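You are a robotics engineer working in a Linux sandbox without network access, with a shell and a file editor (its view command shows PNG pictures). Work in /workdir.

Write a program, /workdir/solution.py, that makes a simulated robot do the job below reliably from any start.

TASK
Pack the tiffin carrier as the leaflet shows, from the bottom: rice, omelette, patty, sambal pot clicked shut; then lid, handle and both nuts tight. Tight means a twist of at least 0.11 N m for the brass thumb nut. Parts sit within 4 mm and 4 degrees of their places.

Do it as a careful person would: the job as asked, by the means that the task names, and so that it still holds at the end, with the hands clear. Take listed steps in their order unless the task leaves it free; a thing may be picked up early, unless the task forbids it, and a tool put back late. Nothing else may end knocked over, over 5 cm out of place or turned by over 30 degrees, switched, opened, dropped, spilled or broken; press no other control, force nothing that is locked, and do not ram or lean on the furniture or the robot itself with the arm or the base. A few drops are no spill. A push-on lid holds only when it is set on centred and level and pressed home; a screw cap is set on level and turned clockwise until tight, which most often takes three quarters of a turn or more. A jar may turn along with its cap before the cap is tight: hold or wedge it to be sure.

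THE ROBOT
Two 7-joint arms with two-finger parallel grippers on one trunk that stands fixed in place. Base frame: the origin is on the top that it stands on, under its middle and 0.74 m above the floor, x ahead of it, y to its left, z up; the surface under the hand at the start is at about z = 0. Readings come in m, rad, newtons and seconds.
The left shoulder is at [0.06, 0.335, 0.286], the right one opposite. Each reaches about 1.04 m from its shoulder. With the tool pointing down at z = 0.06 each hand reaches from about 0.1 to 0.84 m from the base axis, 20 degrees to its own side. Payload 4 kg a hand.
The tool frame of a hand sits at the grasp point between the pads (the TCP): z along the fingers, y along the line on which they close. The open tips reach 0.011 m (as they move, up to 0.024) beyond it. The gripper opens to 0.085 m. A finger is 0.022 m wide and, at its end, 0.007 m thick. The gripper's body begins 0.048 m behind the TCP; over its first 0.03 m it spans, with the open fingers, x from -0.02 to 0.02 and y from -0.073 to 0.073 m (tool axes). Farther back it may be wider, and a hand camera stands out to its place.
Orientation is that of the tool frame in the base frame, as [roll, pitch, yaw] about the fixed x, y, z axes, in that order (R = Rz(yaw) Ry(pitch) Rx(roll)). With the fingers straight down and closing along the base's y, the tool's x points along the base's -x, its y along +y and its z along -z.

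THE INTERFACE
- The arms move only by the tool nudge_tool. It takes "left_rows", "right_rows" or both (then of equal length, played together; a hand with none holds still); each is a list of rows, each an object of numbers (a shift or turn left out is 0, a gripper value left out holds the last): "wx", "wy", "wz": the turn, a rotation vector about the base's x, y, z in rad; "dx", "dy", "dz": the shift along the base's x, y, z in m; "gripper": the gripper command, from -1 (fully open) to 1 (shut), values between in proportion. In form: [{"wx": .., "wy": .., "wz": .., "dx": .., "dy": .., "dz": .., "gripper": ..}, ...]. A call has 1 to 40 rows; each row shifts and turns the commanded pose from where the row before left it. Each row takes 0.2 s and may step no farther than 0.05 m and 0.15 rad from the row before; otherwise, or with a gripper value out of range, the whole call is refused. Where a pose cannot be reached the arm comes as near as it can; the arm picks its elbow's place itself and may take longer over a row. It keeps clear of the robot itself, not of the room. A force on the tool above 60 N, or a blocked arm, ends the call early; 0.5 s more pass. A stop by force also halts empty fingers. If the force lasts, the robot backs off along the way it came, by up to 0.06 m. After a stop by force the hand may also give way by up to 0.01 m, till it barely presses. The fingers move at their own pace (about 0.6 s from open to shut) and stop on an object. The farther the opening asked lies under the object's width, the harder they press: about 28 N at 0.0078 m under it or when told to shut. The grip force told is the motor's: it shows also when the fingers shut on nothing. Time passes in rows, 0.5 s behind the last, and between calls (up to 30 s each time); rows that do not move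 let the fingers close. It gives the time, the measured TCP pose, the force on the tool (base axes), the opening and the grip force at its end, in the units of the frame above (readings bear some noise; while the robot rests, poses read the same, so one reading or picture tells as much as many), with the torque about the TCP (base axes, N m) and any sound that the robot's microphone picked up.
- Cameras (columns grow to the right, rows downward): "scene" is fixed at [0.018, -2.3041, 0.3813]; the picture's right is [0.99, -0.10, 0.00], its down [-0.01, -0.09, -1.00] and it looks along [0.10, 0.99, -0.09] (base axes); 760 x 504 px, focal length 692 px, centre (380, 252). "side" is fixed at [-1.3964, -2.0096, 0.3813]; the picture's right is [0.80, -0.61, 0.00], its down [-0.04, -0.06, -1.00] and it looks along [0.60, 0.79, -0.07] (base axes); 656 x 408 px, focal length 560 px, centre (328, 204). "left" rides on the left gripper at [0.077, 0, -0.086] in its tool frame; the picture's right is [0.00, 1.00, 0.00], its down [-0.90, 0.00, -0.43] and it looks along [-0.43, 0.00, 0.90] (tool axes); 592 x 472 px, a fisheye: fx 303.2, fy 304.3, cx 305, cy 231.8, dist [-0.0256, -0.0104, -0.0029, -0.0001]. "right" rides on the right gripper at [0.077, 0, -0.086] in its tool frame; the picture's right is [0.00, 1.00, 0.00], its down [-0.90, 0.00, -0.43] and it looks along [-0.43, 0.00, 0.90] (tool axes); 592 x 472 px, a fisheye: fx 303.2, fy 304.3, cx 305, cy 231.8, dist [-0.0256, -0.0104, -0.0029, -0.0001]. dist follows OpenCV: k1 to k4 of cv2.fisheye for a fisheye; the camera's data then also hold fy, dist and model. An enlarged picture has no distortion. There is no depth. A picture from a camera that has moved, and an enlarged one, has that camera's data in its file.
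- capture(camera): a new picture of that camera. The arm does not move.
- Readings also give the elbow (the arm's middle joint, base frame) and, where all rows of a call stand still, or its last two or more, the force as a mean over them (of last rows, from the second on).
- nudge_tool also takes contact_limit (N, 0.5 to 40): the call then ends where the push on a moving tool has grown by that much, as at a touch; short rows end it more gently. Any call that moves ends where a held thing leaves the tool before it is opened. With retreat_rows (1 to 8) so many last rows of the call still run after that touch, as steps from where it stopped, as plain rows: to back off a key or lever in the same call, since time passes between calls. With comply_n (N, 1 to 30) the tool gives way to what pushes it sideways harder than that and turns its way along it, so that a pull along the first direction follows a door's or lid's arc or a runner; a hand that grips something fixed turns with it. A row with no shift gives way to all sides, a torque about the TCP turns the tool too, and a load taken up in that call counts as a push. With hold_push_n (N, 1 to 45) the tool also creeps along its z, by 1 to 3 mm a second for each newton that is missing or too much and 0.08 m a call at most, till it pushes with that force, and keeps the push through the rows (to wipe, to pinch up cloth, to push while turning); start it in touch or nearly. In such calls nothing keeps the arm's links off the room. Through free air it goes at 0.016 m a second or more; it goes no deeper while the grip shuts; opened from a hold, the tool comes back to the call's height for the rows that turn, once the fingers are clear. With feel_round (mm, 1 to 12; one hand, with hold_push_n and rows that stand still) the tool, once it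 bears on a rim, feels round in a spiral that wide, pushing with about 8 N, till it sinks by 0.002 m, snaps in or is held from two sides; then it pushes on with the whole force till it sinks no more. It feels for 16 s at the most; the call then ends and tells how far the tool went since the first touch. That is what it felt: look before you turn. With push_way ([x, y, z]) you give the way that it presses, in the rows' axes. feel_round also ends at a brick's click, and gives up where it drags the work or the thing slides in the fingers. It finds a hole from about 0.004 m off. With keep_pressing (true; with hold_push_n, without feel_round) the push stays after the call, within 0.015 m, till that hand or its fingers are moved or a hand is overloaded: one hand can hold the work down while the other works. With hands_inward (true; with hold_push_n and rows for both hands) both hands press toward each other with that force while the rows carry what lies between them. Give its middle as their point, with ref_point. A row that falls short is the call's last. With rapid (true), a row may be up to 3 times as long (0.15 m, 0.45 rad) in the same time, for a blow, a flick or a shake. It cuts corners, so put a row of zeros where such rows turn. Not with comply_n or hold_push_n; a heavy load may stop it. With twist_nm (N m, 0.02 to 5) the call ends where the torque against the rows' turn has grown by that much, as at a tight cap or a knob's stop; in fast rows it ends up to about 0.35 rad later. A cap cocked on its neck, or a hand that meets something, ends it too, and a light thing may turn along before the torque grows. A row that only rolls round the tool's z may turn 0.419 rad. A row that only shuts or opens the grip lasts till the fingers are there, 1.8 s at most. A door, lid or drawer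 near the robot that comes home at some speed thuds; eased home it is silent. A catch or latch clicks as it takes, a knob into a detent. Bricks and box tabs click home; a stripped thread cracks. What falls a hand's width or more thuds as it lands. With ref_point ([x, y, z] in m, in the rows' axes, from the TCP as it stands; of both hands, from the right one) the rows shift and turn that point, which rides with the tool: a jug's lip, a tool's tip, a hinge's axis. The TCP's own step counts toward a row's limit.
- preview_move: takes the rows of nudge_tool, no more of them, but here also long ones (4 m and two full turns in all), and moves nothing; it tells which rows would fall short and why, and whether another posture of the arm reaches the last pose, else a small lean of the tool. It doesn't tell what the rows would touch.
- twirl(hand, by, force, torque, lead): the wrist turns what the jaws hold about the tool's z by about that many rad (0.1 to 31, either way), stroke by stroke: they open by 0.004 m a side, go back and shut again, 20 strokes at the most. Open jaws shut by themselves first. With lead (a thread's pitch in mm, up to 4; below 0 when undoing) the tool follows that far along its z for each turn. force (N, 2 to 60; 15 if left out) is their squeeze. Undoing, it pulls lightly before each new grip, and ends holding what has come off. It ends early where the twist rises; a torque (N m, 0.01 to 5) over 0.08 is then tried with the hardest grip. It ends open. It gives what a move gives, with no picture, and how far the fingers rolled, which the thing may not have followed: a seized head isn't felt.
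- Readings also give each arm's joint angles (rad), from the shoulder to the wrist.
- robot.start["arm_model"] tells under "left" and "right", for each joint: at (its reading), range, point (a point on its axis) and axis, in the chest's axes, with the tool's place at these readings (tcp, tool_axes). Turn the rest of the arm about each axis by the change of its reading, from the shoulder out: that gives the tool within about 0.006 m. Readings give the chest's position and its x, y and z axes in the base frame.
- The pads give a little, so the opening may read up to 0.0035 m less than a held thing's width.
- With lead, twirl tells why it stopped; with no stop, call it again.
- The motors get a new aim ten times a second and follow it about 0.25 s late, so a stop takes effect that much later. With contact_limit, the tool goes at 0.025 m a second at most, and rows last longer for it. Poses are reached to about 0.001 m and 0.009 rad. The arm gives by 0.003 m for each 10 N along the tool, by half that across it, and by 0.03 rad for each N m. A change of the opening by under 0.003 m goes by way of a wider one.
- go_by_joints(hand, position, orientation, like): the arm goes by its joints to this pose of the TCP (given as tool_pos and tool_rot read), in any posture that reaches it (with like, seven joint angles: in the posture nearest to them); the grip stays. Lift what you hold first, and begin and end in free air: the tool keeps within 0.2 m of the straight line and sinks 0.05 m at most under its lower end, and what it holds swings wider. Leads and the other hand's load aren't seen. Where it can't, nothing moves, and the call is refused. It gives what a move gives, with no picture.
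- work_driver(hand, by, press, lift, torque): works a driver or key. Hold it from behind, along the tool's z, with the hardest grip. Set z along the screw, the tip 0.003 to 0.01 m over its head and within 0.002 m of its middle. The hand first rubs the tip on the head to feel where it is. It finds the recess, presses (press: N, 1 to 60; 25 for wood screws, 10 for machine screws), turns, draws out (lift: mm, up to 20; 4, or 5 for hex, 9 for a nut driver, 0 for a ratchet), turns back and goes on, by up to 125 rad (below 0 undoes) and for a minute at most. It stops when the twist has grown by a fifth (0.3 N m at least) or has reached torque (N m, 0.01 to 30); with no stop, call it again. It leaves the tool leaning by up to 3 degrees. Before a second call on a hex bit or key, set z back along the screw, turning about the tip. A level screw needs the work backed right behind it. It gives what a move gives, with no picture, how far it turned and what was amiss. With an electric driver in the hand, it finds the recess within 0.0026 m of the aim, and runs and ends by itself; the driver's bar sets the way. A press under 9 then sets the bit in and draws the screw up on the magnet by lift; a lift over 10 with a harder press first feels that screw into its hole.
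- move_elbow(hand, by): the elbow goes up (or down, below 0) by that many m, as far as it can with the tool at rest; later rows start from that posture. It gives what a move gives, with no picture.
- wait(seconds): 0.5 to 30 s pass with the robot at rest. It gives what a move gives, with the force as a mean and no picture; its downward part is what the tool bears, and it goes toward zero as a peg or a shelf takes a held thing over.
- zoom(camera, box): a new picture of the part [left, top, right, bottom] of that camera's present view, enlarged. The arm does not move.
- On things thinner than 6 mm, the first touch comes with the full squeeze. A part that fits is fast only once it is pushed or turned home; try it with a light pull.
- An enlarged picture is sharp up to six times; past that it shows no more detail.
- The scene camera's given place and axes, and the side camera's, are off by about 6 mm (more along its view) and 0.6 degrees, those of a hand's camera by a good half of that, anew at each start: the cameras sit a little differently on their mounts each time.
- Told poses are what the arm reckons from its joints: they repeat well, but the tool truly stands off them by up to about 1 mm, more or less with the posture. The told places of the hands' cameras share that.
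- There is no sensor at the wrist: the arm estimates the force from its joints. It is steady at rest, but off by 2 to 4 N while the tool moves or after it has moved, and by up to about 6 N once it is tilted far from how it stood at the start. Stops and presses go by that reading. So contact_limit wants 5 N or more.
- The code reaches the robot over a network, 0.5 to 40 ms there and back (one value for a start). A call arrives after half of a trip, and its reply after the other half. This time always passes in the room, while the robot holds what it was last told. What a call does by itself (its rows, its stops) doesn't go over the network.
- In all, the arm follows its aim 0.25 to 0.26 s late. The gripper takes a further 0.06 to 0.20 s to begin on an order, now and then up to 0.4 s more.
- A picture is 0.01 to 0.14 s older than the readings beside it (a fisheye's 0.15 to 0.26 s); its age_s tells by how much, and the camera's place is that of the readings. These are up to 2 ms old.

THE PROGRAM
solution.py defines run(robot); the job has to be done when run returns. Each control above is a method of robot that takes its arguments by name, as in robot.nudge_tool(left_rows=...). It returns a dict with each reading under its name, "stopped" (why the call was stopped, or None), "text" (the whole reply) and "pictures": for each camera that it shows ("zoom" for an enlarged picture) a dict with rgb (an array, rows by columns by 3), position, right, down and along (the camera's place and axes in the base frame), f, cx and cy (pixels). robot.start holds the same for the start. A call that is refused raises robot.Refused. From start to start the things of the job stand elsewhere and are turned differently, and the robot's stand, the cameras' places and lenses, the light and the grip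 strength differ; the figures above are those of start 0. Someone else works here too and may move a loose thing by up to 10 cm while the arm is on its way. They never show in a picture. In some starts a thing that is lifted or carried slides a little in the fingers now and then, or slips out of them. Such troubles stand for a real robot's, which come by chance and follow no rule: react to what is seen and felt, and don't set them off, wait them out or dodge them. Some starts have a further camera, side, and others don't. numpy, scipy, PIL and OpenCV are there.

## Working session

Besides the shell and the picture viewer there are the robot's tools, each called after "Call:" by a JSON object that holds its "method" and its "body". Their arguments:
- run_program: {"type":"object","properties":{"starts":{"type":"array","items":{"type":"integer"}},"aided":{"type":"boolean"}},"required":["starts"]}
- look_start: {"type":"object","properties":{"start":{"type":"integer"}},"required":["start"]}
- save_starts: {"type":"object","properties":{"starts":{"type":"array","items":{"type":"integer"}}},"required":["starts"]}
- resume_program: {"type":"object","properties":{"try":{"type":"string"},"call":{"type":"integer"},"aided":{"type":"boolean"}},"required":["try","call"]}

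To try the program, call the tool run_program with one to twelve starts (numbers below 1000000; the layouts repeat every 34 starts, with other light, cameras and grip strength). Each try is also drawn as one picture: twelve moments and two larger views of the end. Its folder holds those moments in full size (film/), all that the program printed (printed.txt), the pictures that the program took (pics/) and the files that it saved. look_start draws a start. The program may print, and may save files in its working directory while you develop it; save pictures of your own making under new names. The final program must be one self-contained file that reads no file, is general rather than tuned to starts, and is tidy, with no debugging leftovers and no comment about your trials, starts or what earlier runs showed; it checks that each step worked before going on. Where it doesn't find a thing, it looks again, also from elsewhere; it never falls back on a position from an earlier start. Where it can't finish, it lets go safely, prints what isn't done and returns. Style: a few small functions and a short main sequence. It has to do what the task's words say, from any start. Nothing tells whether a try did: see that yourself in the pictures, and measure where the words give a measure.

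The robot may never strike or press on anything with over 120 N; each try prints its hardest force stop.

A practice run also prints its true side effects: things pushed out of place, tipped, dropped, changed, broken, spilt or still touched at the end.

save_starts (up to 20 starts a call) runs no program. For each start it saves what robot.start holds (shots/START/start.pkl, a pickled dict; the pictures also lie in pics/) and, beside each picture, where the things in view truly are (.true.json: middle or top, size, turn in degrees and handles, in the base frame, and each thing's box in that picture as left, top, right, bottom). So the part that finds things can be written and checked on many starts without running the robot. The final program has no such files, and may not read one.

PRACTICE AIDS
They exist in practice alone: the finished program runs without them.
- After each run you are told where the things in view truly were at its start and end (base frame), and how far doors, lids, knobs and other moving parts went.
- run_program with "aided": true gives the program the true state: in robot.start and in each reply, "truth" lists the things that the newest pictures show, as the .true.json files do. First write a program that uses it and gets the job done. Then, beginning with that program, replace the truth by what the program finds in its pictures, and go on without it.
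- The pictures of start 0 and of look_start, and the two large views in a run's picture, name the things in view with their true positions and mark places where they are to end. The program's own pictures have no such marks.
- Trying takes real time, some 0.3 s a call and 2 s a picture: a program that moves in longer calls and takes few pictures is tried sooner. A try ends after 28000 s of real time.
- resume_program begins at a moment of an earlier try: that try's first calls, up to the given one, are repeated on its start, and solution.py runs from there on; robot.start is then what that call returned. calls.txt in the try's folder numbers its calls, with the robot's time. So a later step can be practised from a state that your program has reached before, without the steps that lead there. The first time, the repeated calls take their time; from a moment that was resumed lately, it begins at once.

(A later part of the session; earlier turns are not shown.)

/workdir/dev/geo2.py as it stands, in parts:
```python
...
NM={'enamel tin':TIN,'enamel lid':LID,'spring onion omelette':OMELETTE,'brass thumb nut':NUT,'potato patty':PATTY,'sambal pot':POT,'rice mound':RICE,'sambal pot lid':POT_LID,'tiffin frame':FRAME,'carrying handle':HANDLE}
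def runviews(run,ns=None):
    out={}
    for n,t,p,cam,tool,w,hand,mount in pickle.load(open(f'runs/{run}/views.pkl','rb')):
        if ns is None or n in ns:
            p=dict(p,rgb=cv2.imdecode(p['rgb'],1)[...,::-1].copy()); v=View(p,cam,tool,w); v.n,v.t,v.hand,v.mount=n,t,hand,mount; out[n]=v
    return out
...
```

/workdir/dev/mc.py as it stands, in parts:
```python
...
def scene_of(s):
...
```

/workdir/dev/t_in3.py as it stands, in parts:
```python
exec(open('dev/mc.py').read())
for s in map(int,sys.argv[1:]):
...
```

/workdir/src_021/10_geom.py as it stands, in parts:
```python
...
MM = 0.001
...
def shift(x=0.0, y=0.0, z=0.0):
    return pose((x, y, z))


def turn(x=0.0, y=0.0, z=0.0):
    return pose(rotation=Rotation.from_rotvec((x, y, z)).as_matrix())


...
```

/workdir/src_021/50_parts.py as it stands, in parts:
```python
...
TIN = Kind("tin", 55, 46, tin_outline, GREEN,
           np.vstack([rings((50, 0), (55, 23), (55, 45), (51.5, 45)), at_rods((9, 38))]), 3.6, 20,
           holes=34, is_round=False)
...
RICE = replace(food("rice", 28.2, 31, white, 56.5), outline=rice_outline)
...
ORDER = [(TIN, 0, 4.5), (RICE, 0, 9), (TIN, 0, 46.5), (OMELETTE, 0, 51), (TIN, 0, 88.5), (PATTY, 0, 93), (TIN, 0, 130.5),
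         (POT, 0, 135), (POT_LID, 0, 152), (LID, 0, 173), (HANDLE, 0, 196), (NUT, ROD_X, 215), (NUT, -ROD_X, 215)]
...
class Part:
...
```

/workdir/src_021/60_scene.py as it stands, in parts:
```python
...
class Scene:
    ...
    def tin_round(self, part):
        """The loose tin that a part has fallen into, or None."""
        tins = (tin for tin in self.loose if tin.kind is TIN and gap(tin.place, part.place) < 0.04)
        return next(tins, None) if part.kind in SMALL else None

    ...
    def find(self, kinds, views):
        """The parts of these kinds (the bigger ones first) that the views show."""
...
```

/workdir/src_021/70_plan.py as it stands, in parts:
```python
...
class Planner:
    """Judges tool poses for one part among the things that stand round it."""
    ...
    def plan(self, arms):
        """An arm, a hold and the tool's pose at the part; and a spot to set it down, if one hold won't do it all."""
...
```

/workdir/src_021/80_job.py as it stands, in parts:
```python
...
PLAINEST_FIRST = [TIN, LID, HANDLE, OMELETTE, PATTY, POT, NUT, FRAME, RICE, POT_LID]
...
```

View /workdir/dev/a.png

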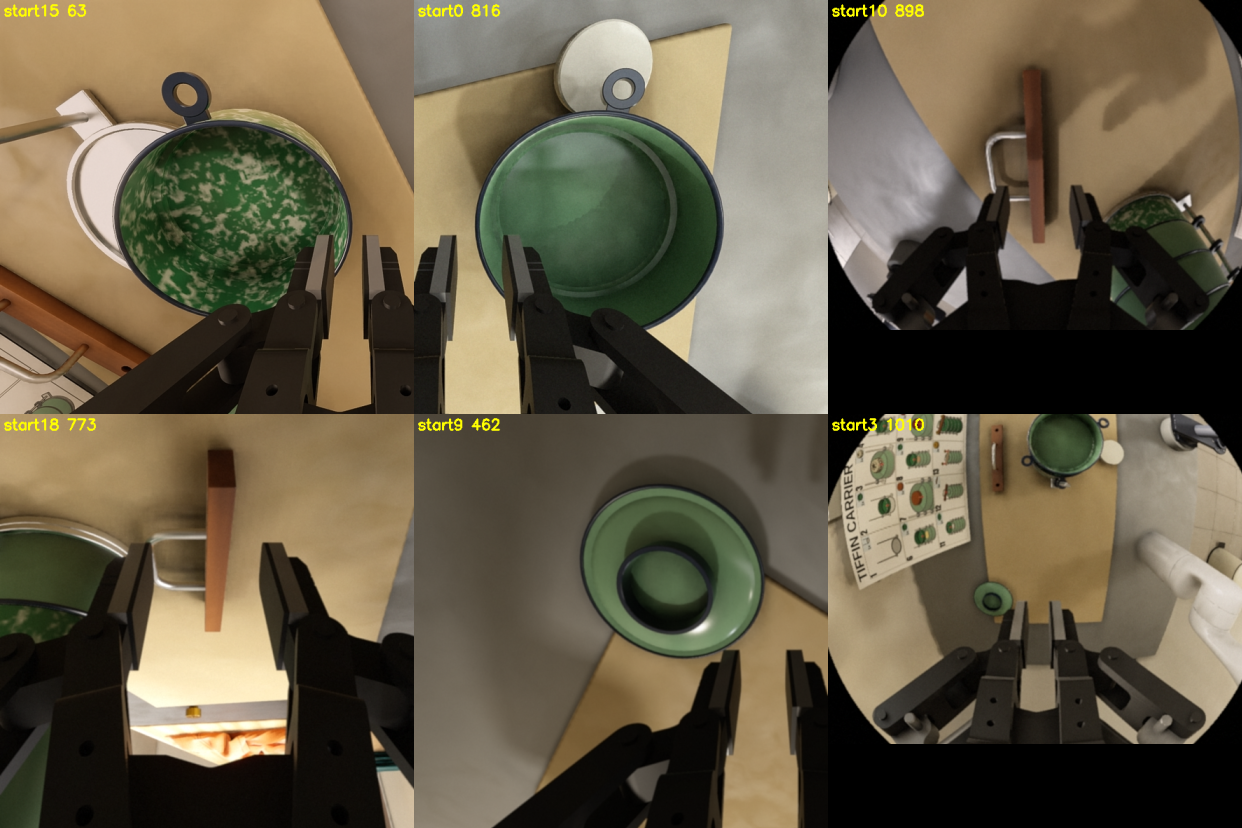

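```bash
cd /workdir; cat dev/mc.py | head -40; cat > dev/t_dbg.py <<'E'
exec(open('dev/mc.py').read())
run='022_start31'; V=runviews(run); s=31
views=[V[k] for k in sorted(V) if k<=142 and 'dist' in V[k].picture][-4:]
sc,arms=scene_of(s); sc.board=shift(.33715,.10478)@turn(z=np.radians(.53)); sc.frame.place=shift(.37194,.11444,.008)@turn(z=np.radians(110.6))
sc.stack=[Part(k,shift(x*MM,0,z*MM)) for k,x,z in ORDER[:1]]; kinds=sorted(sc.to_pack,key=PLAINEST_FIRST.index)
sc.loose=sc.find(kinds,views)
print([(p.kind.name,(p.place[:3,3]*1e3).round().tolist()) for p in sc.loose if p.kind in(TIN,RICE)])
print([(t['name'],t['centre']) for t in views[1].t if NM.get(t['name']) in(TIN,RICE)])
p=[p for p in sc.loose if p.kind is RICE][0]; tin=sc.tin_round(p)
for z in (p.place[2,3],.0125):
  for r in (0,5,10,15,19,22):
    q=Part(RICE,shift(*(tin.place[:2,3]+(-r*MM,0)),z)); sc.loose=[x for x in sc.loose if x.kind is not RICE]+[q]
    try: Planner(sc,q).plan(arms); print(z,r,'ok')
    except Trouble: print(z,r,'no')
E
python dev/t_dbg.py
```

```text
exec(open('dev/geo2.py').read())
import time,warnings; warnings.simplefilter('ignore')
class R: pass
def scene_of(s):
    T,B=truth_of(s)
    if B is None: return None,None
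    rb=R(); rb.start=pickle.load(open(f'shots/{s}/start.pkl','rb')); arms=[Arm(rb,h) for h in HANDS]; sc=Scene(B)
    for t in T:
        if 'leaflet' in t['name']: sc.leaflet=pose((*t['centre'][:2],0))@turn(z=np.radians(t['yaw']+90))
        elif t['name'] in NM:
            k=NM[t['name']]; P=sc.resting(k,np.array(t['centre']),np.radians(t['yaw']))[0]
            if abs(np.degrees(lean(P))-t['tilt'])>5:
                l=apply(inverse(B),t['centre'])[:2]; by=abs(l)-BOARD_HALF; o=B[:3,:2]@(np.sign(l)*(by==by.max())); P=sc.lying(k,np.array(t['centre']),np.radians(t['yaw']),np.radians(t['tilt']),o)
            if k is FRAME: sc.frame=Part(k,P)
            else: sc.loose.append(Part(k,P))
    return sc,arms
def free(sc,p,m=0.004):
    pl=Planner(sc,p); c=p.cloud; loc=np.abs(apply(inverse(sc.board),c)[:,:2])
    if (loc>WORKTOP_HALF-.01).any(): return False
    if cdist(c[:,:2],pl.points[pl.points[:,2]<.06][:,:2]).min()<m: return False
    for o in sc.loose+[sc.frame]:
        if o is not p and o.kind is not HANDLE and cdist(c[:,:2],o.middle[None,:2]).min()<o.kind.radius*MM+m: return False
        if o is not p and p.kind is not HANDLE and cdist(o.cloud[:,:2],p.middle[None,:2]).min()<p.kind.radius*MM+m: return False
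    return True
def drawscene(sc,extra=()):
    im=np.full((500,1000,3),255,np.uint8); px=lambda p:(int(500-p[1]*500),int(430-p[0]*500))
    for half in(BOARD_HALF,WORKTOP_HALF):
        cv2.polylines(im,[np.array([px(apply(sc.board,(a*half[0],b*half[1],0))) for a,b in((1,1),(1,-1),(-1,-1),(-1,1))])],True,(150,150,150))
    for c in sc.fixtures()+[sc.carrier()]+[p.cloud for p in sc.loose]:
        for p in c: cv2.circle(im,px(p),1,(90,90,90),-1)
    for p,col in extra: cv2.circle(im,px(p),4,col,-1)
    return im
[('tin', [234.0, -79.0, 7.0]), ('tin', [414.0, -119.0, 7.0]), ('tin', [379.0, 302.0, 8.0]), ('rice', [364.0, 301.0, 8.0])]
[('enamel tin', [0.372, 0.115, 0.036]), ('enamel tin', [0.378, 0.3, 0.031]), ('enamel tin', [0.234, -0.079, 0.031]), ('enamel tin', [0.415, -0.119, 0.031]), ('rice mound', [0.363, 0.3, 0.028])]
0.008035362776738256 0 no
0.008035362776738256 5 no
0.008035362776738256 10 no
0.008035362776738256 15 no
0.008035362776738256 19 no
0.008035362776738256 22 no
0.0125 0 ok
0.0125 5 ok
0.0125 10 ok
0.0125 15 ok
0.0125 19 ok
0.0125 22 no
```

```bash
cd /workdir; ls; wc -l src/*; cat src/10_geom.py src/20_hand.py src/30_view.py
```

```text
__pycache__
dev
pics
runs
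shots
solution.py
src
src_010
src_012
src_013
src_016
src_020
src_021
start0
   99 src/10_geom.py
   32 src/20_hand.py
  225 src/30_view.py
  156 src/40_arm.py
  179 src/50_parts.py
  260 src/60_scene.py
  204 src/70_plan.py
  140 src/75_handle.py
  334 src/80_job.py
 1629 total
from dataclasses import dataclass, replace
from functools import cached_property
from typing import Callable

import cv2
import numpy as np
from scipy.ndimage import gaussian_filter1d
from scipy.optimize import linear_sum_assignment
from scipy.spatial import KDTree
from scipy.spatial.distance import cdist
from scipy.spatial.transform import Rotation

MM = 0.001
UP = np.array([0.0, 0.0, 1.0])
HANDS = ("left", "right")


class Trouble(Exception):
    """A step did not work out."""


class Missing(Trouble):
    """A close look or a grip did not find what was expected."""


class OutOfReach(Missing):
    """No hand can take hold of a part where it seems to be."""


class Refusal(Trouble):
    """The robot turned a call down and did not move."""


# ---------------------------------------------------------------- poses (4 x 4)

def unit(v):
    return v / (np.linalg.norm(v, axis=-1, keepdims=True) + 1e-12)


def pose(position=(0, 0, 0), rotation=None):
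    out = np.eye(4)
    out[:3, 3] = position
    if rotation is not None:
        out[:3, :3] = rotation
    return out


def shift(x=0.0, y=0.0, z=0.0):
    return pose((x, y, z))


def turn(x=0.0, y=0.0, z=0.0):
    return pose(rotation=Rotation.from_rotvec((x, y, z)).as_matrix())


def inverse(frame):
    return pose(-frame[:3, 3] @ frame[:3, :3], frame[:3, :3].T)


def apply(frame, points):
    return np.asarray(points) @ frame[:3, :3].T + frame[:3, 3]


def heading(frame):
    return np.arctan2(frame[1, 0], frame[0, 0])


def lean(frame):
    return np.arccos(min(1.0, abs(frame[2, 2])))


def is_upside_down(frame):
    return frame[2, 2] < 0


def upright(frame):
    return pose(frame[:3, 3]) @ turn(z=heading(frame))


def gap(a, b):
    """Level distance between two poses."""
    return np.linalg.norm(a[:2, 3] - b[:2, 3])


def difference(goal, start):
    """Shift and rotation vector from one pose to another, in base axes."""
    spin = Rotation.from_matrix(goal[:3, :3] @ start[:3, :3].T).as_rotvec()
    return np.r_[goal[:3, 3] - start[:3, 3], spin]


def at_height(frame, height):
    return shift(z=height - frame[2, 3]) @ frame


FINGERS_DOWN = turn(y=np.pi)


def plumb(tool):
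    return upright(tool @ FINGERS_DOWN) @ FINGERS_DOWN


# ---------------------------------------------------------------- the hand's shape

OPEN = 0.0852


def tip_reach(width):
    """How far the fingertips stand beyond the TCP at this opening."""
    return np.sqrt(0.0575 ** 2 - (width / 2 - 0.0057) ** 2) - 0.0329


def hand_boxes(width):
    """Fingers, links, body, wrist, camera, its bracket and the plug as boxes (low, high corner) in the tool frame."""
    half, tip = width / 2 / MM, tip_reach(width) / MM
    span = max(half + 32, 64)
    finger = [(11, half + 7, tip), (8, half + 12.5, tip - 9), (14, half + 20, tip - 39), (20, span, tip - 44)]
    boxes = [[(-x, half, tip - 75), (x, y, z)] for x, y, z in finger]
    boxes += [[(-x, -y, tip - 75), (x, -half, z)] for x, y, z in finger]
    boxes += [[(-20, -span, -100), (20, span, -53)],
              [(-38, -38, -310), (38, 38, -72)],
              [(30, -13, -135), (98, 13, -86)],
              [(30, -46, -175), (78, 46, -136)],
              [(-54, -14, -124), (-30, 14, -82)]]
    return np.array(boxes) * MM


def clearance(tool, boxes, points):
    """The least distance from boxes that ride with the tool to these points."""
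    points = apply(inverse(tool), points)
    points = points[np.all(np.abs(points[:, :2]) < 0.2, axis=1)][:, None]
    return np.linalg.norm(np.maximum(np.maximum(boxes[:, 0] - points, points - boxes[:, 1]), 0), axis=2).min(initial=1)


# ---------------------------------------------------------------- pictures and edge fitting

def to_pixels(lens, camera, points):
    """Pixel coordinates of base-frame points, for a fisheye or an enlarged picture."""
    x, y, z = np.moveaxis(apply(inverse(camera), points), -1, 0)
    if "dist" in lens:
        radius = np.hypot(x, y) + 1e-9
        angle = np.arctan2(radius, z)
        scale = angle * np.polyval([*lens["dist"][::-1], 1], angle ** 2) / radius
    else:
        scale = 1 / np.maximum(z, 1e-3)
    return np.stack([lens["cx"] + lens["f"] * x * scale,
                     lens["cy"] + lens.get("fy", lens["f"]) * y * scale], -1)


@dataclass
class View:
    """A picture of a hand's camera, with the boxes (tool frame) that block its sight."""
    picture: dict
    camera: np.ndarray
    tool: np.ndarray
    screens: np.ndarray

    @property
    def eye(self):
        return self.camera[:3, 3]

    @cached_property
    def tones(self):
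        return np.log(self.picture["rgb"].astype(np.float32) + 12)

    def colours(self, points):
        """Logarithms of the colours at these points."""
        pixels = (to_pixels(self.picture, self.camera, points) - 0.5).astype(np.float32)
        found = cv2.remap(self.tones, pixels.reshape(len(points), -1, 2), None, cv2.INTER_LINEAR,
                          borderMode=cv2.BORDER_REPLICATE)
        return found.reshape(*pixels.shape[:-1], 3)

    def shows(self, points):
        """Which points are inside the picture and not hidden by the hand."""
        pixels = to_pixels(self.picture, self.camera, points)
        size = np.array(self.picture["rgb"].shape[1::-1])
        seen = np.all((pixels > 3) & (pixels < size - 3), axis=-1)
        if "dist" in self.picture:
            seen &= unit(points - self.eye) @ self.camera[:3, 2] > 0.56
        eye = apply(inverse(self.tool), self.eye)
        ray = apply(inverse(self.tool), points[seen]) - eye + 1e-9
        clear = np.ones(len(ray), bool)
        for low, high in self.screens:
            near, far = (low - 0.7 * MM - eye) / ray, (high + 0.7 * MM - eye) / ray
            enter, leave = np.minimum(near, far).max(-1), np.maximum(near, far).min(-1)
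            clear &= (enter > leave) | (enter > 1) | (leave < 0)
        seen[seen] = clear
        return seen

    def smoothed(self, point, size):
        """The view without the detail under this size at a point."""
        pixels = int(size * self.picture["f"] / np.linalg.norm(point - self.eye)) | 1
        return replace(self, picture=dict(self.picture, rgb=cv2.medianBlur(self.picture["rgb"], pixels)))


# An outline is a function of the eye's place that returns rows of visible edge points:
# x, y, z, the edge's direction, and how far the surface bulges out to its right. All in mm.

def line(start, end, count, bulge=0.0):
    points = np.linspace(start, end, count)
    return np.c_[points, np.tile(unit(points[-1] - points[0]), (count, 1)), np.full(count, bulge)]


def circle(radius, z, count, x=0.0, bulge=0.0):
    angle = np.arange(count) * 2 * np.pi / count
    cos, sin, zero = np.cos(angle), np.sin(angle), np.zeros(count)
    return np.c_[x + radius * cos, radius * sin, z + zero, -sin, cos, zero, bulge + zero]


def tube(edges):
    """Both sides of a wire that runs along these edge points."""
    return np.vstack([edges, edges * (1, 1, 1, -1, -1, -1, 1)])


def facing(eye, edges, slope):
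    """Whether a face at a circle, its normal this many degrees above level, is turned to the eye."""
    outward = np.cross(edges[:, 3:6], UP)
    normal = outward * np.cos(np.radians(slope)) + UP * np.sin(np.radians(slope))
    return np.sum(normal * (eye - edges[:, :3]), axis=1) > 0


def corner(eye, edges, low, high):
    """The part of a circle that shows as an edge, between faces of these two slopes."""
    below, above = facing(eye, edges, low), facing(eye, edges, high)
    edges[below & ~above, 3:6] *= -1
    return edges[(below ^ above) | (below & above & (edges[:, 6] == 0))]


def flanks(eye, radius, bottom, top, count, x=0.0):
    """The two outline lines of an upright cylinder."""
    distance = np.hypot(eye[0] - x, eye[1])
    if distance < 1.2 * radius:
        return np.zeros((0, 7))
    toward, half = np.arctan2(eye[1], eye[0] - x), np.arccos(radius / distance)
    rows = []
    for angle, ends in ((toward + half, (bottom, top)), (toward - half, (top, bottom))):
        foot = (x + radius * np.cos(angle), radius * np.sin(angle))
        rows.append(line((*foot, ends[0]), (*foot, ends[1]), count))
    return np.vstack(rows)


def drum(eye, radius, bottom, top, rounding=0.0):
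    """The edges of a short cylinder."""
    upper = circle(radius - rounding, top - rounding, 48, bulge=rounding)
    lower = circle(radius - rounding, bottom + rounding, 48, bulge=rounding)
    return np.vstack([corner(eye, upper, 0, 90), corner(eye, lower, -90, 0),
                      flanks(eye, radius, bottom + rounding + 1, top - rounding - 1, 3)])


def not_behind(eye, edges, radius, bottom, top):
    """Drops edge points that an upright cylinder round the origin hides."""
    along = edges[:, None, :3] + np.linspace(0.005, 0.7, 60)[:, None] * (eye - edges[:, None, :3])
    inside = (np.hypot(along[..., 0], along[..., 1]) < radius) & (along[..., 2] > bottom) & (along[..., 2] < top)
    return edges[~inside.any(axis=1)]


def edge_points(view, outline, place):
    """The visible points of an outline in the base frame, with their directions and normals."""
    edges = outline(apply(inverse(place), view.eye) / MM)
    points, along = apply(place, edges[:, :3] * MM), edges[:, 3:6] @ place[:3, :3].T
    normal = unit(np.cross(points - view.eye, along))
    points = points + edges[:, 6:] * MM * normal
    seen = view.shows(points)
    return points[seen], along[seen], normal[seen]


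def edge_offsets(view, outline, place, reach):
    """Outline points, their normals, and the offset and strength of the nearest edge in the picture."""
    points, along, normal = edge_points(view, outline, place)
    if not len(points):
        return np.zeros((0, 8))
    pixel = np.linalg.norm(points - view.eye, axis=1).mean() / view.picture["f"]
    step = max(reach / 12, pixel / 2)
    offsets = np.arange(-28, 29) * step
    grid = (points[:, None, None] + offsets[:, None, None] * normal[:, None, None]
            + np.array([-3, 0, 3])[:, None] * step * along[:, None, None])
    profile = view.colours(grid).mean(axis=2)
    slope = np.linalg.norm(gaussian_filter1d(profile, 1.6, axis=1, order=1, mode="nearest"), axis=2) * 4
    left, mid, right = slope[:, :-2], slope[:, 1:-1], slope[:, 2:]
    merit = np.sqrt(mid) * np.exp(-0.5 * (offsets[1:-1] / reach) ** 2) * ((mid >= left) & (mid > right))
    best = np.arange(len(points)), merit.argmax(axis=1)
    vertex = 0.5 * (left - right)[best] / np.minimum((left - 2 * mid + right)[best], -1e-9)
    offset = offsets[1:-1][best[1]] + step * np.clip(vertex, -1, 1)
    return np.c_[points, normal, offset, mid[best] ** 2 / (mid[best] ** 2 + 0.07 ** 2)]


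def fit(views, outline, guess, slack, reaches):
    """Moves an outline onto the edges in the views; returns its pose and the share of it that is borne out.

    slack is how far the guess may be off (mm and degrees, own axes); reaches are the search widths in mm.
    """
    place, slack = guess, np.array(slack) * np.repeat([MM, np.pi / 180], 3) + 1e-7
    for reach in np.array(reaches) * MM:
        found = np.vstack([edge_offsets(view, outline, place, reach) for view in views])
        if len(found) < 8:
            return guess, 0.0
        points, normal = apply(inverse(place), found[:, :3]), found[:, 3:6] @ place[:3, :3]
        offset, strength = found[:, 6], found[:, 7]
        jacobian, step = np.c_[normal, np.cross(points, normal)], np.zeros(6)
        prior = difference(inverse(place) @ guess, np.eye(4))
        for spread in np.array([1.0, 0.7, 0.5, 0.35, 0.25]) * reach:
            weight = strength / (1 + ((offset - jacobian @ step) / spread) ** 2) ** 2 / reach ** 2
            step = np.linalg.solve(jacobian.T * weight @ jacobian + np.diag(slack ** -2.0),
                                   jacobian.T * weight @ offset + prior / slack ** 2)
        place = place @ shift(*step[:3]) @ turn(*step[3:])
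    return place, np.mean(strength * np.exp(-((offset - jacobian @ step) / (0.6 * reach)) ** 2))


def lattice(spans, step):
    """Shifts (m) that fill a box of these half sizes (mm)."""
    axes = [np.arange(-(span // size), span // size + 1) * size for span, size in zip(spans, np.broadcast_to(step, 3))]
    return np.stack(np.meshgrid(*axes), axis=-1).reshape(-1, 3) * MM


def slide(views, outline, guess, shifts, blur):
    """For each shift of a guess, how well the outline then runs along edges rather than over texture."""
    match = [np.zeros((len(shifts), 1))]
    for view in views:
        points, along, normal = edge_points(view, outline, guess)
        if len(points):
            moved = points + shifts[:, None]
            across, lengthwise = (np.sum((view.colours(moved + step) - view.colours(moved - step)) ** 2, axis=2)
                                  for step in (blur * normal, blur * along))
            match.append(across / (across + 3 * lengthwise + 0.12 ** 2))
    return np.hstack(match).mean(axis=1)


def best(results):
    return max(results, key=lambda result: result[1])


def peak(values):
    return np.unravel_index(values.argmax(), values.shape)


def search(views, outline, guesses, shifts, slack, reaches, tries=8):
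    """Slides each guess about, then fits the most promising distinct places."""
    reach = reaches[0] * MM
    match = np.array([slide(views, outline, guess, shifts, 0.6 * reach) for guess in guesses])
    results = []
    for _ in range(tries):
        which, where = peak(match)
        results.append(fit(views, outline, pose(shifts[where]) @ guesses[which], slack, reaches))
        match[which, np.linalg.norm(shifts - shifts[where], axis=1) < 1.5 * reach] = 0
    return best(results)


def pad_outline(eye):
    """The edges of both open finger pads in the tool frame."""
    rows = []
    for side in (1, -1):
        face, back, outer = side * 42.45, side * 44.03, side * 49.07
        rows += [line((10.9, back, -24), (10.9, back, 4), 10), line((10.9, outer, -24), (10.9, outer, -4), 10),
                 line((-10.9, face, -24), (-10.9, face, 4), 10), line((-7, face, 11.3), (7, face, 11.3), 6),
                 line((-9, face, -25.92), (9, face, -25.92), 6)]
        rows += [line((10.9, back + side, z), (10.9, outer - side, z), 6) for z in (-25.92, 8.04)]
    return np.vstack(rows)
```

```bash
cd /workdir; cat src/40_arm.py src/50_parts.py
```

```text
# ---------------------------------------------------------------- one arm

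UPPER_ARM, FOREARM, WRIST, LONGEST = 0.4208, 0.3143, 0.31, 0.71
GRAIN = np.repeat([MM, np.radians(0.5)], 3)


def camera_pose(picture):
    axes = np.stack([picture["right"], picture["down"], picture["along"]], axis=1)
    return pose(picture["position"], Rotation.from_matrix(axes).as_matrix())


def skeleton(shoulder, tool):
    """Points along the post, upper arm, forearm and wrist of an arm with its elbow up."""
    wrist = apply(tool, (0, 0, -WRIST))
    span, ahead = np.linalg.norm(wrist - shoulder), unit(wrist - shoulder)
    along = (span ** 2 + UPPER_ARM ** 2 - FOREARM ** 2) / (2 * span)
    elbow = shoulder + along * ahead + np.sqrt(max(UPPER_ARM ** 2 - along ** 2, 0)) * unit(UP - ahead[2] * ahead)
    joints = np.array([shoulder * (1, 1, 0), shoulder, elbow, wrist, apply(tool, (0, 0, -0.08))])
    return np.linspace(joints[:-1], joints[1:], 16, axis=1)


class Arm:
    def __init__(self, robot, hand):
        self.robot, self.hand, self.readings, self.sounds = robot, hand, robot.start, ""
        self.side = 1 if hand == "left" else -1
        model = robot.start["arm_model"][hand]
        self.shoulder = np.add(robot.start["chest position"], model["point"][1])
        self.limits = np.array(model["range"]) + (0.08, -0.08)
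        self.lens = robot.start["pictures"][hand]
        self.mount = inverse(self.tool) @ camera_pose(self.lens)

    def reading(self, name):
        return self.readings[f"{self.hand}_{name}"]

    @property
    def tool(self):
        return pose(self.reading("tool_pos"), Rotation.from_euler("xyz", self.reading("tool_rot")).as_matrix())

    @property
    def width(self):
        return self.reading("width")

    @property
    def is_holding(self):
        return self.reading("grip_force") > 0.8 and self.width > 0.0015

    def act(self, control, may_stop=False, **arguments):
        """Runs a control that gives readings; returns why it was stopped, where that may happen."""
        try:
            self.readings = getattr(self.robot, control)(**arguments)
        except self.robot.Refused as refusal:
            raise Refusal(f"{control} was refused: {refusal}") from refusal
        self.sounds += str(self.readings.get("heard", ""))
        if self.readings["stopped"] and not may_stop:
            raise Trouble(self.readings["stopped"])
        return self.readings["stopped"]

    def wrist(self, tool):
        """The way from the shoulder to the wrist."""
        return apply(tool, (0, 0, -WRIST)) - self.shoulder

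    def posture(self, goal):
        """Joint angles for a tool pose with the elbow straight up, or None if there are none."""
        wrist = self.wrist(goal)
        span, bearing = np.linalg.norm(wrist), self.bearing(goal)
        if not 0.26 < span < LONGEST:
            return None
        bend = np.arccos((span ** 2 - UPPER_ARM ** 2 - FOREARM ** 2) / (2 * UPPER_ARM * FOREARM))
        lift = np.arccos(wrist[2] / span) - np.arcsin(FOREARM * np.sin(bend) / span)
        rest = (inverse(turn(z=bearing) @ turn(y=lift + bend)) @ goal @ turn(z=np.pi))[:3, :3]
        swivel, pitch, roll = Rotation.from_matrix(rest).as_euler("ZYZ")
        joints = np.array([-self.side * bearing, lift, 0, bend, self.side * swivel, pitch, self.side * roll])
        return joints if np.all((joints > self.limits[:, 0]) & (joints < self.limits[:, 1])) else None

    def bearing(self, tool):
        return np.arctan2(*self.wrist(tool)[1::-1])

    def swing(self, goal):
        """Goes by the joints, or else in a straight line; for free air only."""
        joints = self.posture(goal)
        if joints is None:
            raise Trouble(f"the {self.hand} arm does not reach there")
        try:
            self.act("go_by_joints", hand=self.hand, position=goal[:3, 3].tolist(), like=joints.tolist(),
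                     orientation=Rotation.from_matrix(goal[:3, :3]).as_euler("xyz").tolist())
        except Refusal:
            self.move(goal)

    def nudge(self, step, count=1, width=None, rest=0, **options):
        row = dict(zip(("dx", "dy", "dz", "wx", "wy", "wz"), (np.asarray(step) / count).tolist()))
        if width is not None:
            row["gripper"] = float(np.clip(1 - 2 * width / OPEN, -1, 1))
        return self.act("nudge_tool", **{f"{self.hand}_rows": [row] * count + [{"dx": 0.0}] * rest}, **options)

    def move(self, goal, pace=0.03, **options):
        """Goes in a straight line, by pace metres a row; returns why it was stopped, where that may happen."""
        for _ in range(2):
            step = difference(goal, self.tool)
            if np.all(abs(step) < GRAIN):
                return None
            rows = max(np.linalg.norm(step[:3]) / pace, np.linalg.norm(step[3:]) / 0.1)
            stop = self.nudge(step, int(min(np.ceil(rows), 38)), **options)
            if stop or np.all(abs(difference(goal, self.tool)) < 6 * GRAIN):
                return stop
        raise Trouble(f"the {self.hand} arm fell short")

    def feel(self, goal, pace=0.005):
        """Goes slowly toward a pose until something is in the way."""
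        return self.move(goal, pace, contact_limit=9, may_stop=True)

    def settle(self, goal):
        """Takes out what is left of the distance to a pose, in the arm's smallest steps."""
        for _ in range(3):
            left = difference(goal, self.tool) / GRAIN
            steps = np.fix(left + 0.4 * np.sign(left))
            if not steps.any():
                return
            self.nudge(steps * GRAIN, 1 + int(np.abs(steps).max() // 10), rest=1)

    def roll_to(self, angle):
        """Turns the hand about its own axis, to this angle of the last joint."""
        by = angle - self.side * self.reading("joint angles")[6]
        self.nudge(np.r_[0, 0, 0, by * self.tool[:3, 2]], 1 + int(abs(by) / 0.14))

    def set_grip(self, width):
        self.nudge(np.zeros(6), width=width, rest=2, may_stop=True)
        for _ in range(2):
            if abs(self.width - width) > 0.0015 and self.reading("grip_force") < 1:
                self.nudge(np.zeros(6), width=width, rest=2, may_stop=True)

    def view(self, picture):
        return View(picture, self.tool @ self.mount, self.tool, hand_boxes(self.width)[:10])

    def look(self, point=None, radius=None):
        """A view of the hand's camera: all of it, or enlarged round a ball of this radius."""
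        self.act("wait", seconds=0.5)
        camera = self.tool @ self.mount
        half = np.inf if point is None else self.lens["f"] * radius / np.linalg.norm(point - camera[:3, 3])
        if half > 150:
            return self.view(self.robot.capture(camera=self.hand)["pictures"][self.hand])
        half, size = max(half, 30), np.array(self.lens["rgb"].shape[1::-1])
        middle = np.clip(to_pixels(self.lens, camera, point), half + 1, size - half - 1)
        box = np.r_[middle - half, middle + half].astype(int).tolist()
        return self.view(self.robot.zoom(camera=self.hand, box=box)["pictures"]["zoom"])

    def calibrate(self):
        """Finds the camera's true place on the hand from the open finger pads."""
        views = [replace(self.look(apply(self.tool, (0, side * 0.046, -0.006)), 0.03), screens=()) for side in (1, -1)]
        shifts = lattice((11, 11, 16), (1, 1, 2)) @ views[0].camera[:3, :3].T
        place, score = search(views, pad_outline, [self.tool], shifts, (6, 6, 6, 1.5, 1.5, 1.5),
                              (1.2, 1, 0.8, 0.6, 0.5, 0.4, 0.3, 0.3))
        if score < 0.5:
            raise Trouble(f"the {self.hand} camera does not show its fingers")
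        self.mount = inverse(place) @ self.tool @ self.mount


# ---------------------------------------------------------------- the parts (mm; origin: middle of the foot)

ROD_X, ROD_TOP, TIN_INSIDE, TIN_FLOOR = 66.0, 222.0, 49.5, 4.5


def tin_outline(eye):
    rows = [tube(circle(53.6, 44.9, 60, bulge=1.22)), corner(eye, circle(51.3, 5.4, 72, bulge=2.8), -90, 0)]
    for x in (ROD_X, -ROD_X):
        top, foot = circle(8.9, 37.7, 32, x), circle(8.9, 32.9, 32, x)
        hole_top, hole_foot = circle(4.5, 37.7, 32, x), circle(4.5, 34.1, 32, x)
        ring = np.vstack([top[~facing(eye, top, -10)], foot[facing(eye, foot, -10)]])
        ear = [ring[abs(ring[:, 0]) > 61], hole_top[facing(eye, hole_top, -20)], hole_foot[~facing(eye, hole_foot, 20)]]
        rows.append(not_behind(eye, np.vstack(ear), 55, 0, 46))
    return np.vstack(rows)


def lid_outline(eye):
    outer, inner, foot = circle(26.9, 23, 36), circle(24.2, 23, 36), circle(26.9, 11.7, 36)
    return np.vstack([not_behind(eye, tube(circle(54.5, 6.1, 60, bulge=1.1)), 27, 10, 23),
                      outer[~facing(eye, outer, 0)], inner[facing(eye, inner, 0)], foot[facing(eye, foot, 0)]])


def rice_outline(eye):
    profile = np.array([(27.8, 0), (28.7, 3), (28.6, 11), (27, 20), (25.1, 25), (21.5, 28), (8, 30.5)])
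    slopes = np.r_[-90, np.degrees(np.arctan2(-np.diff(profile[:, 0]), np.diff(profile[:, 1]))), 90]
    return np.vstack([corner(eye, circle(radius, z, 60, bulge=0.01 * (z > 0)), below, above)
                      for (radius, z), below, above in zip(profile, slopes, slopes[1:])])


def pot_outline(eye):
    ends = [circle(20.5, 22.7, 36), circle(17.4, 23.2, 36)] if eye[2] > 0 else [circle(22, 0, 36)]
    return np.vstack([not_behind(eye, drum(eye, 24, 1.5, 16.4), 20.3, 17.5, 23), *ends])


def pot_lid_outline(eye):
    if eye[2] > 0:
        return drum(eye, 24, 0, 11, 0.8)
    rim, floor = circle(20.9, 1, 48), circle(20.9, 7.5, 48)
    return np.vstack([drum(eye, 24.1, 0, 10), rim[facing(eye, rim, 0)], floor[~facing(eye, floor, 0)]])


def nut_outline(eye):
    rows = [drum(eye, 12.7, 4.5, 16), not_behind(eye, drum(eye, 7.7, 0.5, 4.5), 12.7, 4.5, 16)]
    return np.vstack(rows + [circle(3.7, 16, 16)] * int(eye[2] > 40) + [circle(3.1, 0.8, 24)] * int(eye[2] < -40))


def handle_outline(eye):
    rows = [tube(line((-18, 0, 46.3), (18, 0, 46.3), 6, bulge=2.9))]
    for side in (1, -1):
        rows += [line((-76, side * 11.85, 11.5), (76, side * 11.85, 11.5), 40),
                 line((side * 79.75, -10, 11.5), (side * 79.75, 10, 11.5), 10)]
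        if eye[2] > 0.9 * abs(eye[0] - side * ROD_X):
            rows.append(circle(4.4, 12, 12, side * ROD_X))
    return np.vstack(rows)


def tip_outline(eye):
    """The threaded end of a rod, with the origin at its very top."""
    return np.vstack([circle(2, 0, 24), corner(eye, circle(2.95, -1.5, 24, bulge=0.01), 0, 45), flanks(eye, 3, -12, -2, 8)])


def frame_outline(eye):
    rods = [flanks(eye, 2.7, 30, ROD_TOP, 16, x) for x in (ROD_X, -ROD_X)]
    lugs = [line((side * 60, y, 6), (side * 75, y, 6), 5) for side in (1, -1) for y in (10.5, -10.5)]
    return np.vstack([circle(56, 9, 48), *rods, *lugs])


def hue(centre, width, strength):
    """A test of how much colours (lightness, red over green, green over blue) are of a hue."""
    def likeness(colours):
        angle = np.degrees(np.arctan2(colours[..., 2], colours[..., 1]))
        vivid = np.clip(2 * np.hypot(colours[..., 1], colours[..., 2]) / strength - 1, 0, 1)
        return vivid * np.exp(-0.5 * ((angle - centre) / width) ** 2)
    return likeness


def white(colours):
    return 0.7 * colours[..., 0] - 0.42 * np.hypot(colours[..., 1], colours[..., 2])


def grey(colours):
    return np.clip(1.2 - 1.5 * np.hypot(colours[..., 1], colours[..., 2]), 0, 1)


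def rings(*sizes, x=0.0):
    """Surface points on circles of (radius, height)."""
    return np.vstack([circle(radius, z, int(radius / 1.5) + 4, x)[:, :3] for radius, z in sizes]) * MM


def at_rods(*sizes):
    return np.vstack([rings(*sizes, x=x) for x in (ROD_X, -ROD_X)])


@dataclass(frozen=True, eq=False)
class Kind:
    name: str
    radius: float
    height: float
    outline: Callable
    likeness: Callable
    cloud: np.ndarray
    span: float = 0.0       # width between the pads
    tips: float = 0.0       # height of the fingertips over the foot
    length: float = 0.0     # half the straight stretch of a long part
    holes: float = None     # height at which the rods enter it
    proof: float = 0.4      # share of its outline that a close look has to bear out
    is_round: bool = True
    is_soft: bool = False

    @property
    def flip(self):
        """Turns a pose of the part upside down where it stands."""
        return shift(z=self.height * MM) @ turn(x=np.pi)


def food(name, radius, height, likeness, span):
    return Kind(name, radius, height, lambda eye: drum(eye, radius, 0, height, 3), likeness,
                rings((radius, 0), (radius, height)), span, 3, is_soft=True)


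GREEN, YELLOW = hue(147, 35, 0.8), hue(82, 12, 1.9)
FRAME = Kind("frame", 56, ROD_TOP, frame_outline, grey,
             np.vstack([rings((56, 0), (56, 9)), at_rods(*[(3, z) for z in range(2, 223, 20)])]), is_round=False)
TIN = Kind("tin", 55, 46, tin_outline, GREEN,
           np.vstack([rings((50, 0), (55, 23), (55, 45), (51.5, 45)), at_rods((9, 38))]), 3.6, 20,
           holes=34, is_round=False)
LID = Kind("lid", 55.5, 23, lid_outline, GREEN, rings((54, 0), (55.5, 7), (27, 23)), 53.8, 14, proof=0.55)
HANDLE = Kind("handle", 12, 49, handle_outline, hue(38, 12, 1.2),
              np.vstack([lattice((80, 12, 0), 4) + UP * z for z in (0, 0.012)] + [lattice((30, 0, 0), 5) + UP * 0.049]),
              24, 3, length=68, holes=0, proof=0.32, is_round=False)
RICE = replace(food("rice", 28.2, 31, white, 56.5), outline=rice_outline)
OMELETTE = food("omelette", 27.9, 16.7, YELLOW, 55.7)
PATTY = food("patty", 25.85, 20.7, hue(54, 10, 1.6), 51.7)
POT = Kind("sambal pot", 24, 24, pot_outline, hue(18, 14, 1.7), rings((24, 0), (24, 17), (20.5, 24)), 48, 6)
POT_LID = Kind("pot lid", 24, 11, pot_lid_outline, white, rings((24, 0), (24, 11)), 48, 2.5, proof=0.5)
NUT = Kind("nut", 12.7, 16, nut_outline, YELLOW, rings((7.5, 0), (12.7, 4.5), (12.7, 16)), 25.3, 4, holes=0)
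FILLINGS = (RICE, OMELETTE, PATTY, POT, POT_LID)
SMALL = (*FILLINGS, NUT)
TWO_FACED = (RICE, POT, POT_LID, NUT)       # small parts whose underside differs from their top

# The parts from the bottom up, each with its seat: along the line of the rods, and over the frame's foot.
ORDER = [(TIN, 0, 4.5), (RICE, 0, 9), (TIN, 0, 46.5), (OMELETTE, 0, 51), (TIN, 0, 88.5), (PATTY, 0, 93), (TIN, 0, 130.5),
         (POT, 0, 135), (POT_LID, 0, 152), (LID, 0, 173), (HANDLE, 0, 196), (NUT, ROD_X, 215), (NUT, -ROD_X, 215)]


def either_way_up(kind, places):
    return places + [place @ kind.flip for place in places if kind in TWO_FACED and lean(place) < 1]


def down_the_thread(place):
    """The heights at which a nut may be, from just set on to tight."""
    return [shift(z=-depth) @ place for depth in (0, 0.003, 0.006)]


def hung_up(place):
    """The ways in which a tin may hang on the rods, with one side on the rim below."""
    return [place @ shift(z=0.0375) @ turn(*0.12 * turn(z=angle)[:3, 0]) @ shift(z=-0.035)
            for angle in np.arange(8) * np.pi / 4]


@dataclass(eq=False)
class Part:
    kind: Kind
    place: np.ndarray
    has_fallen: bool = False

    @property
    def middle(self):
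        return apply(self.place, UP * self.kind.height * MM / 2)

    @property
    def cloud(self):
        return apply(self.place, self.kind.cloud)

    @property
    def size(self):
        return np.linalg.norm(self.cloud - self.middle, axis=1).max()
```

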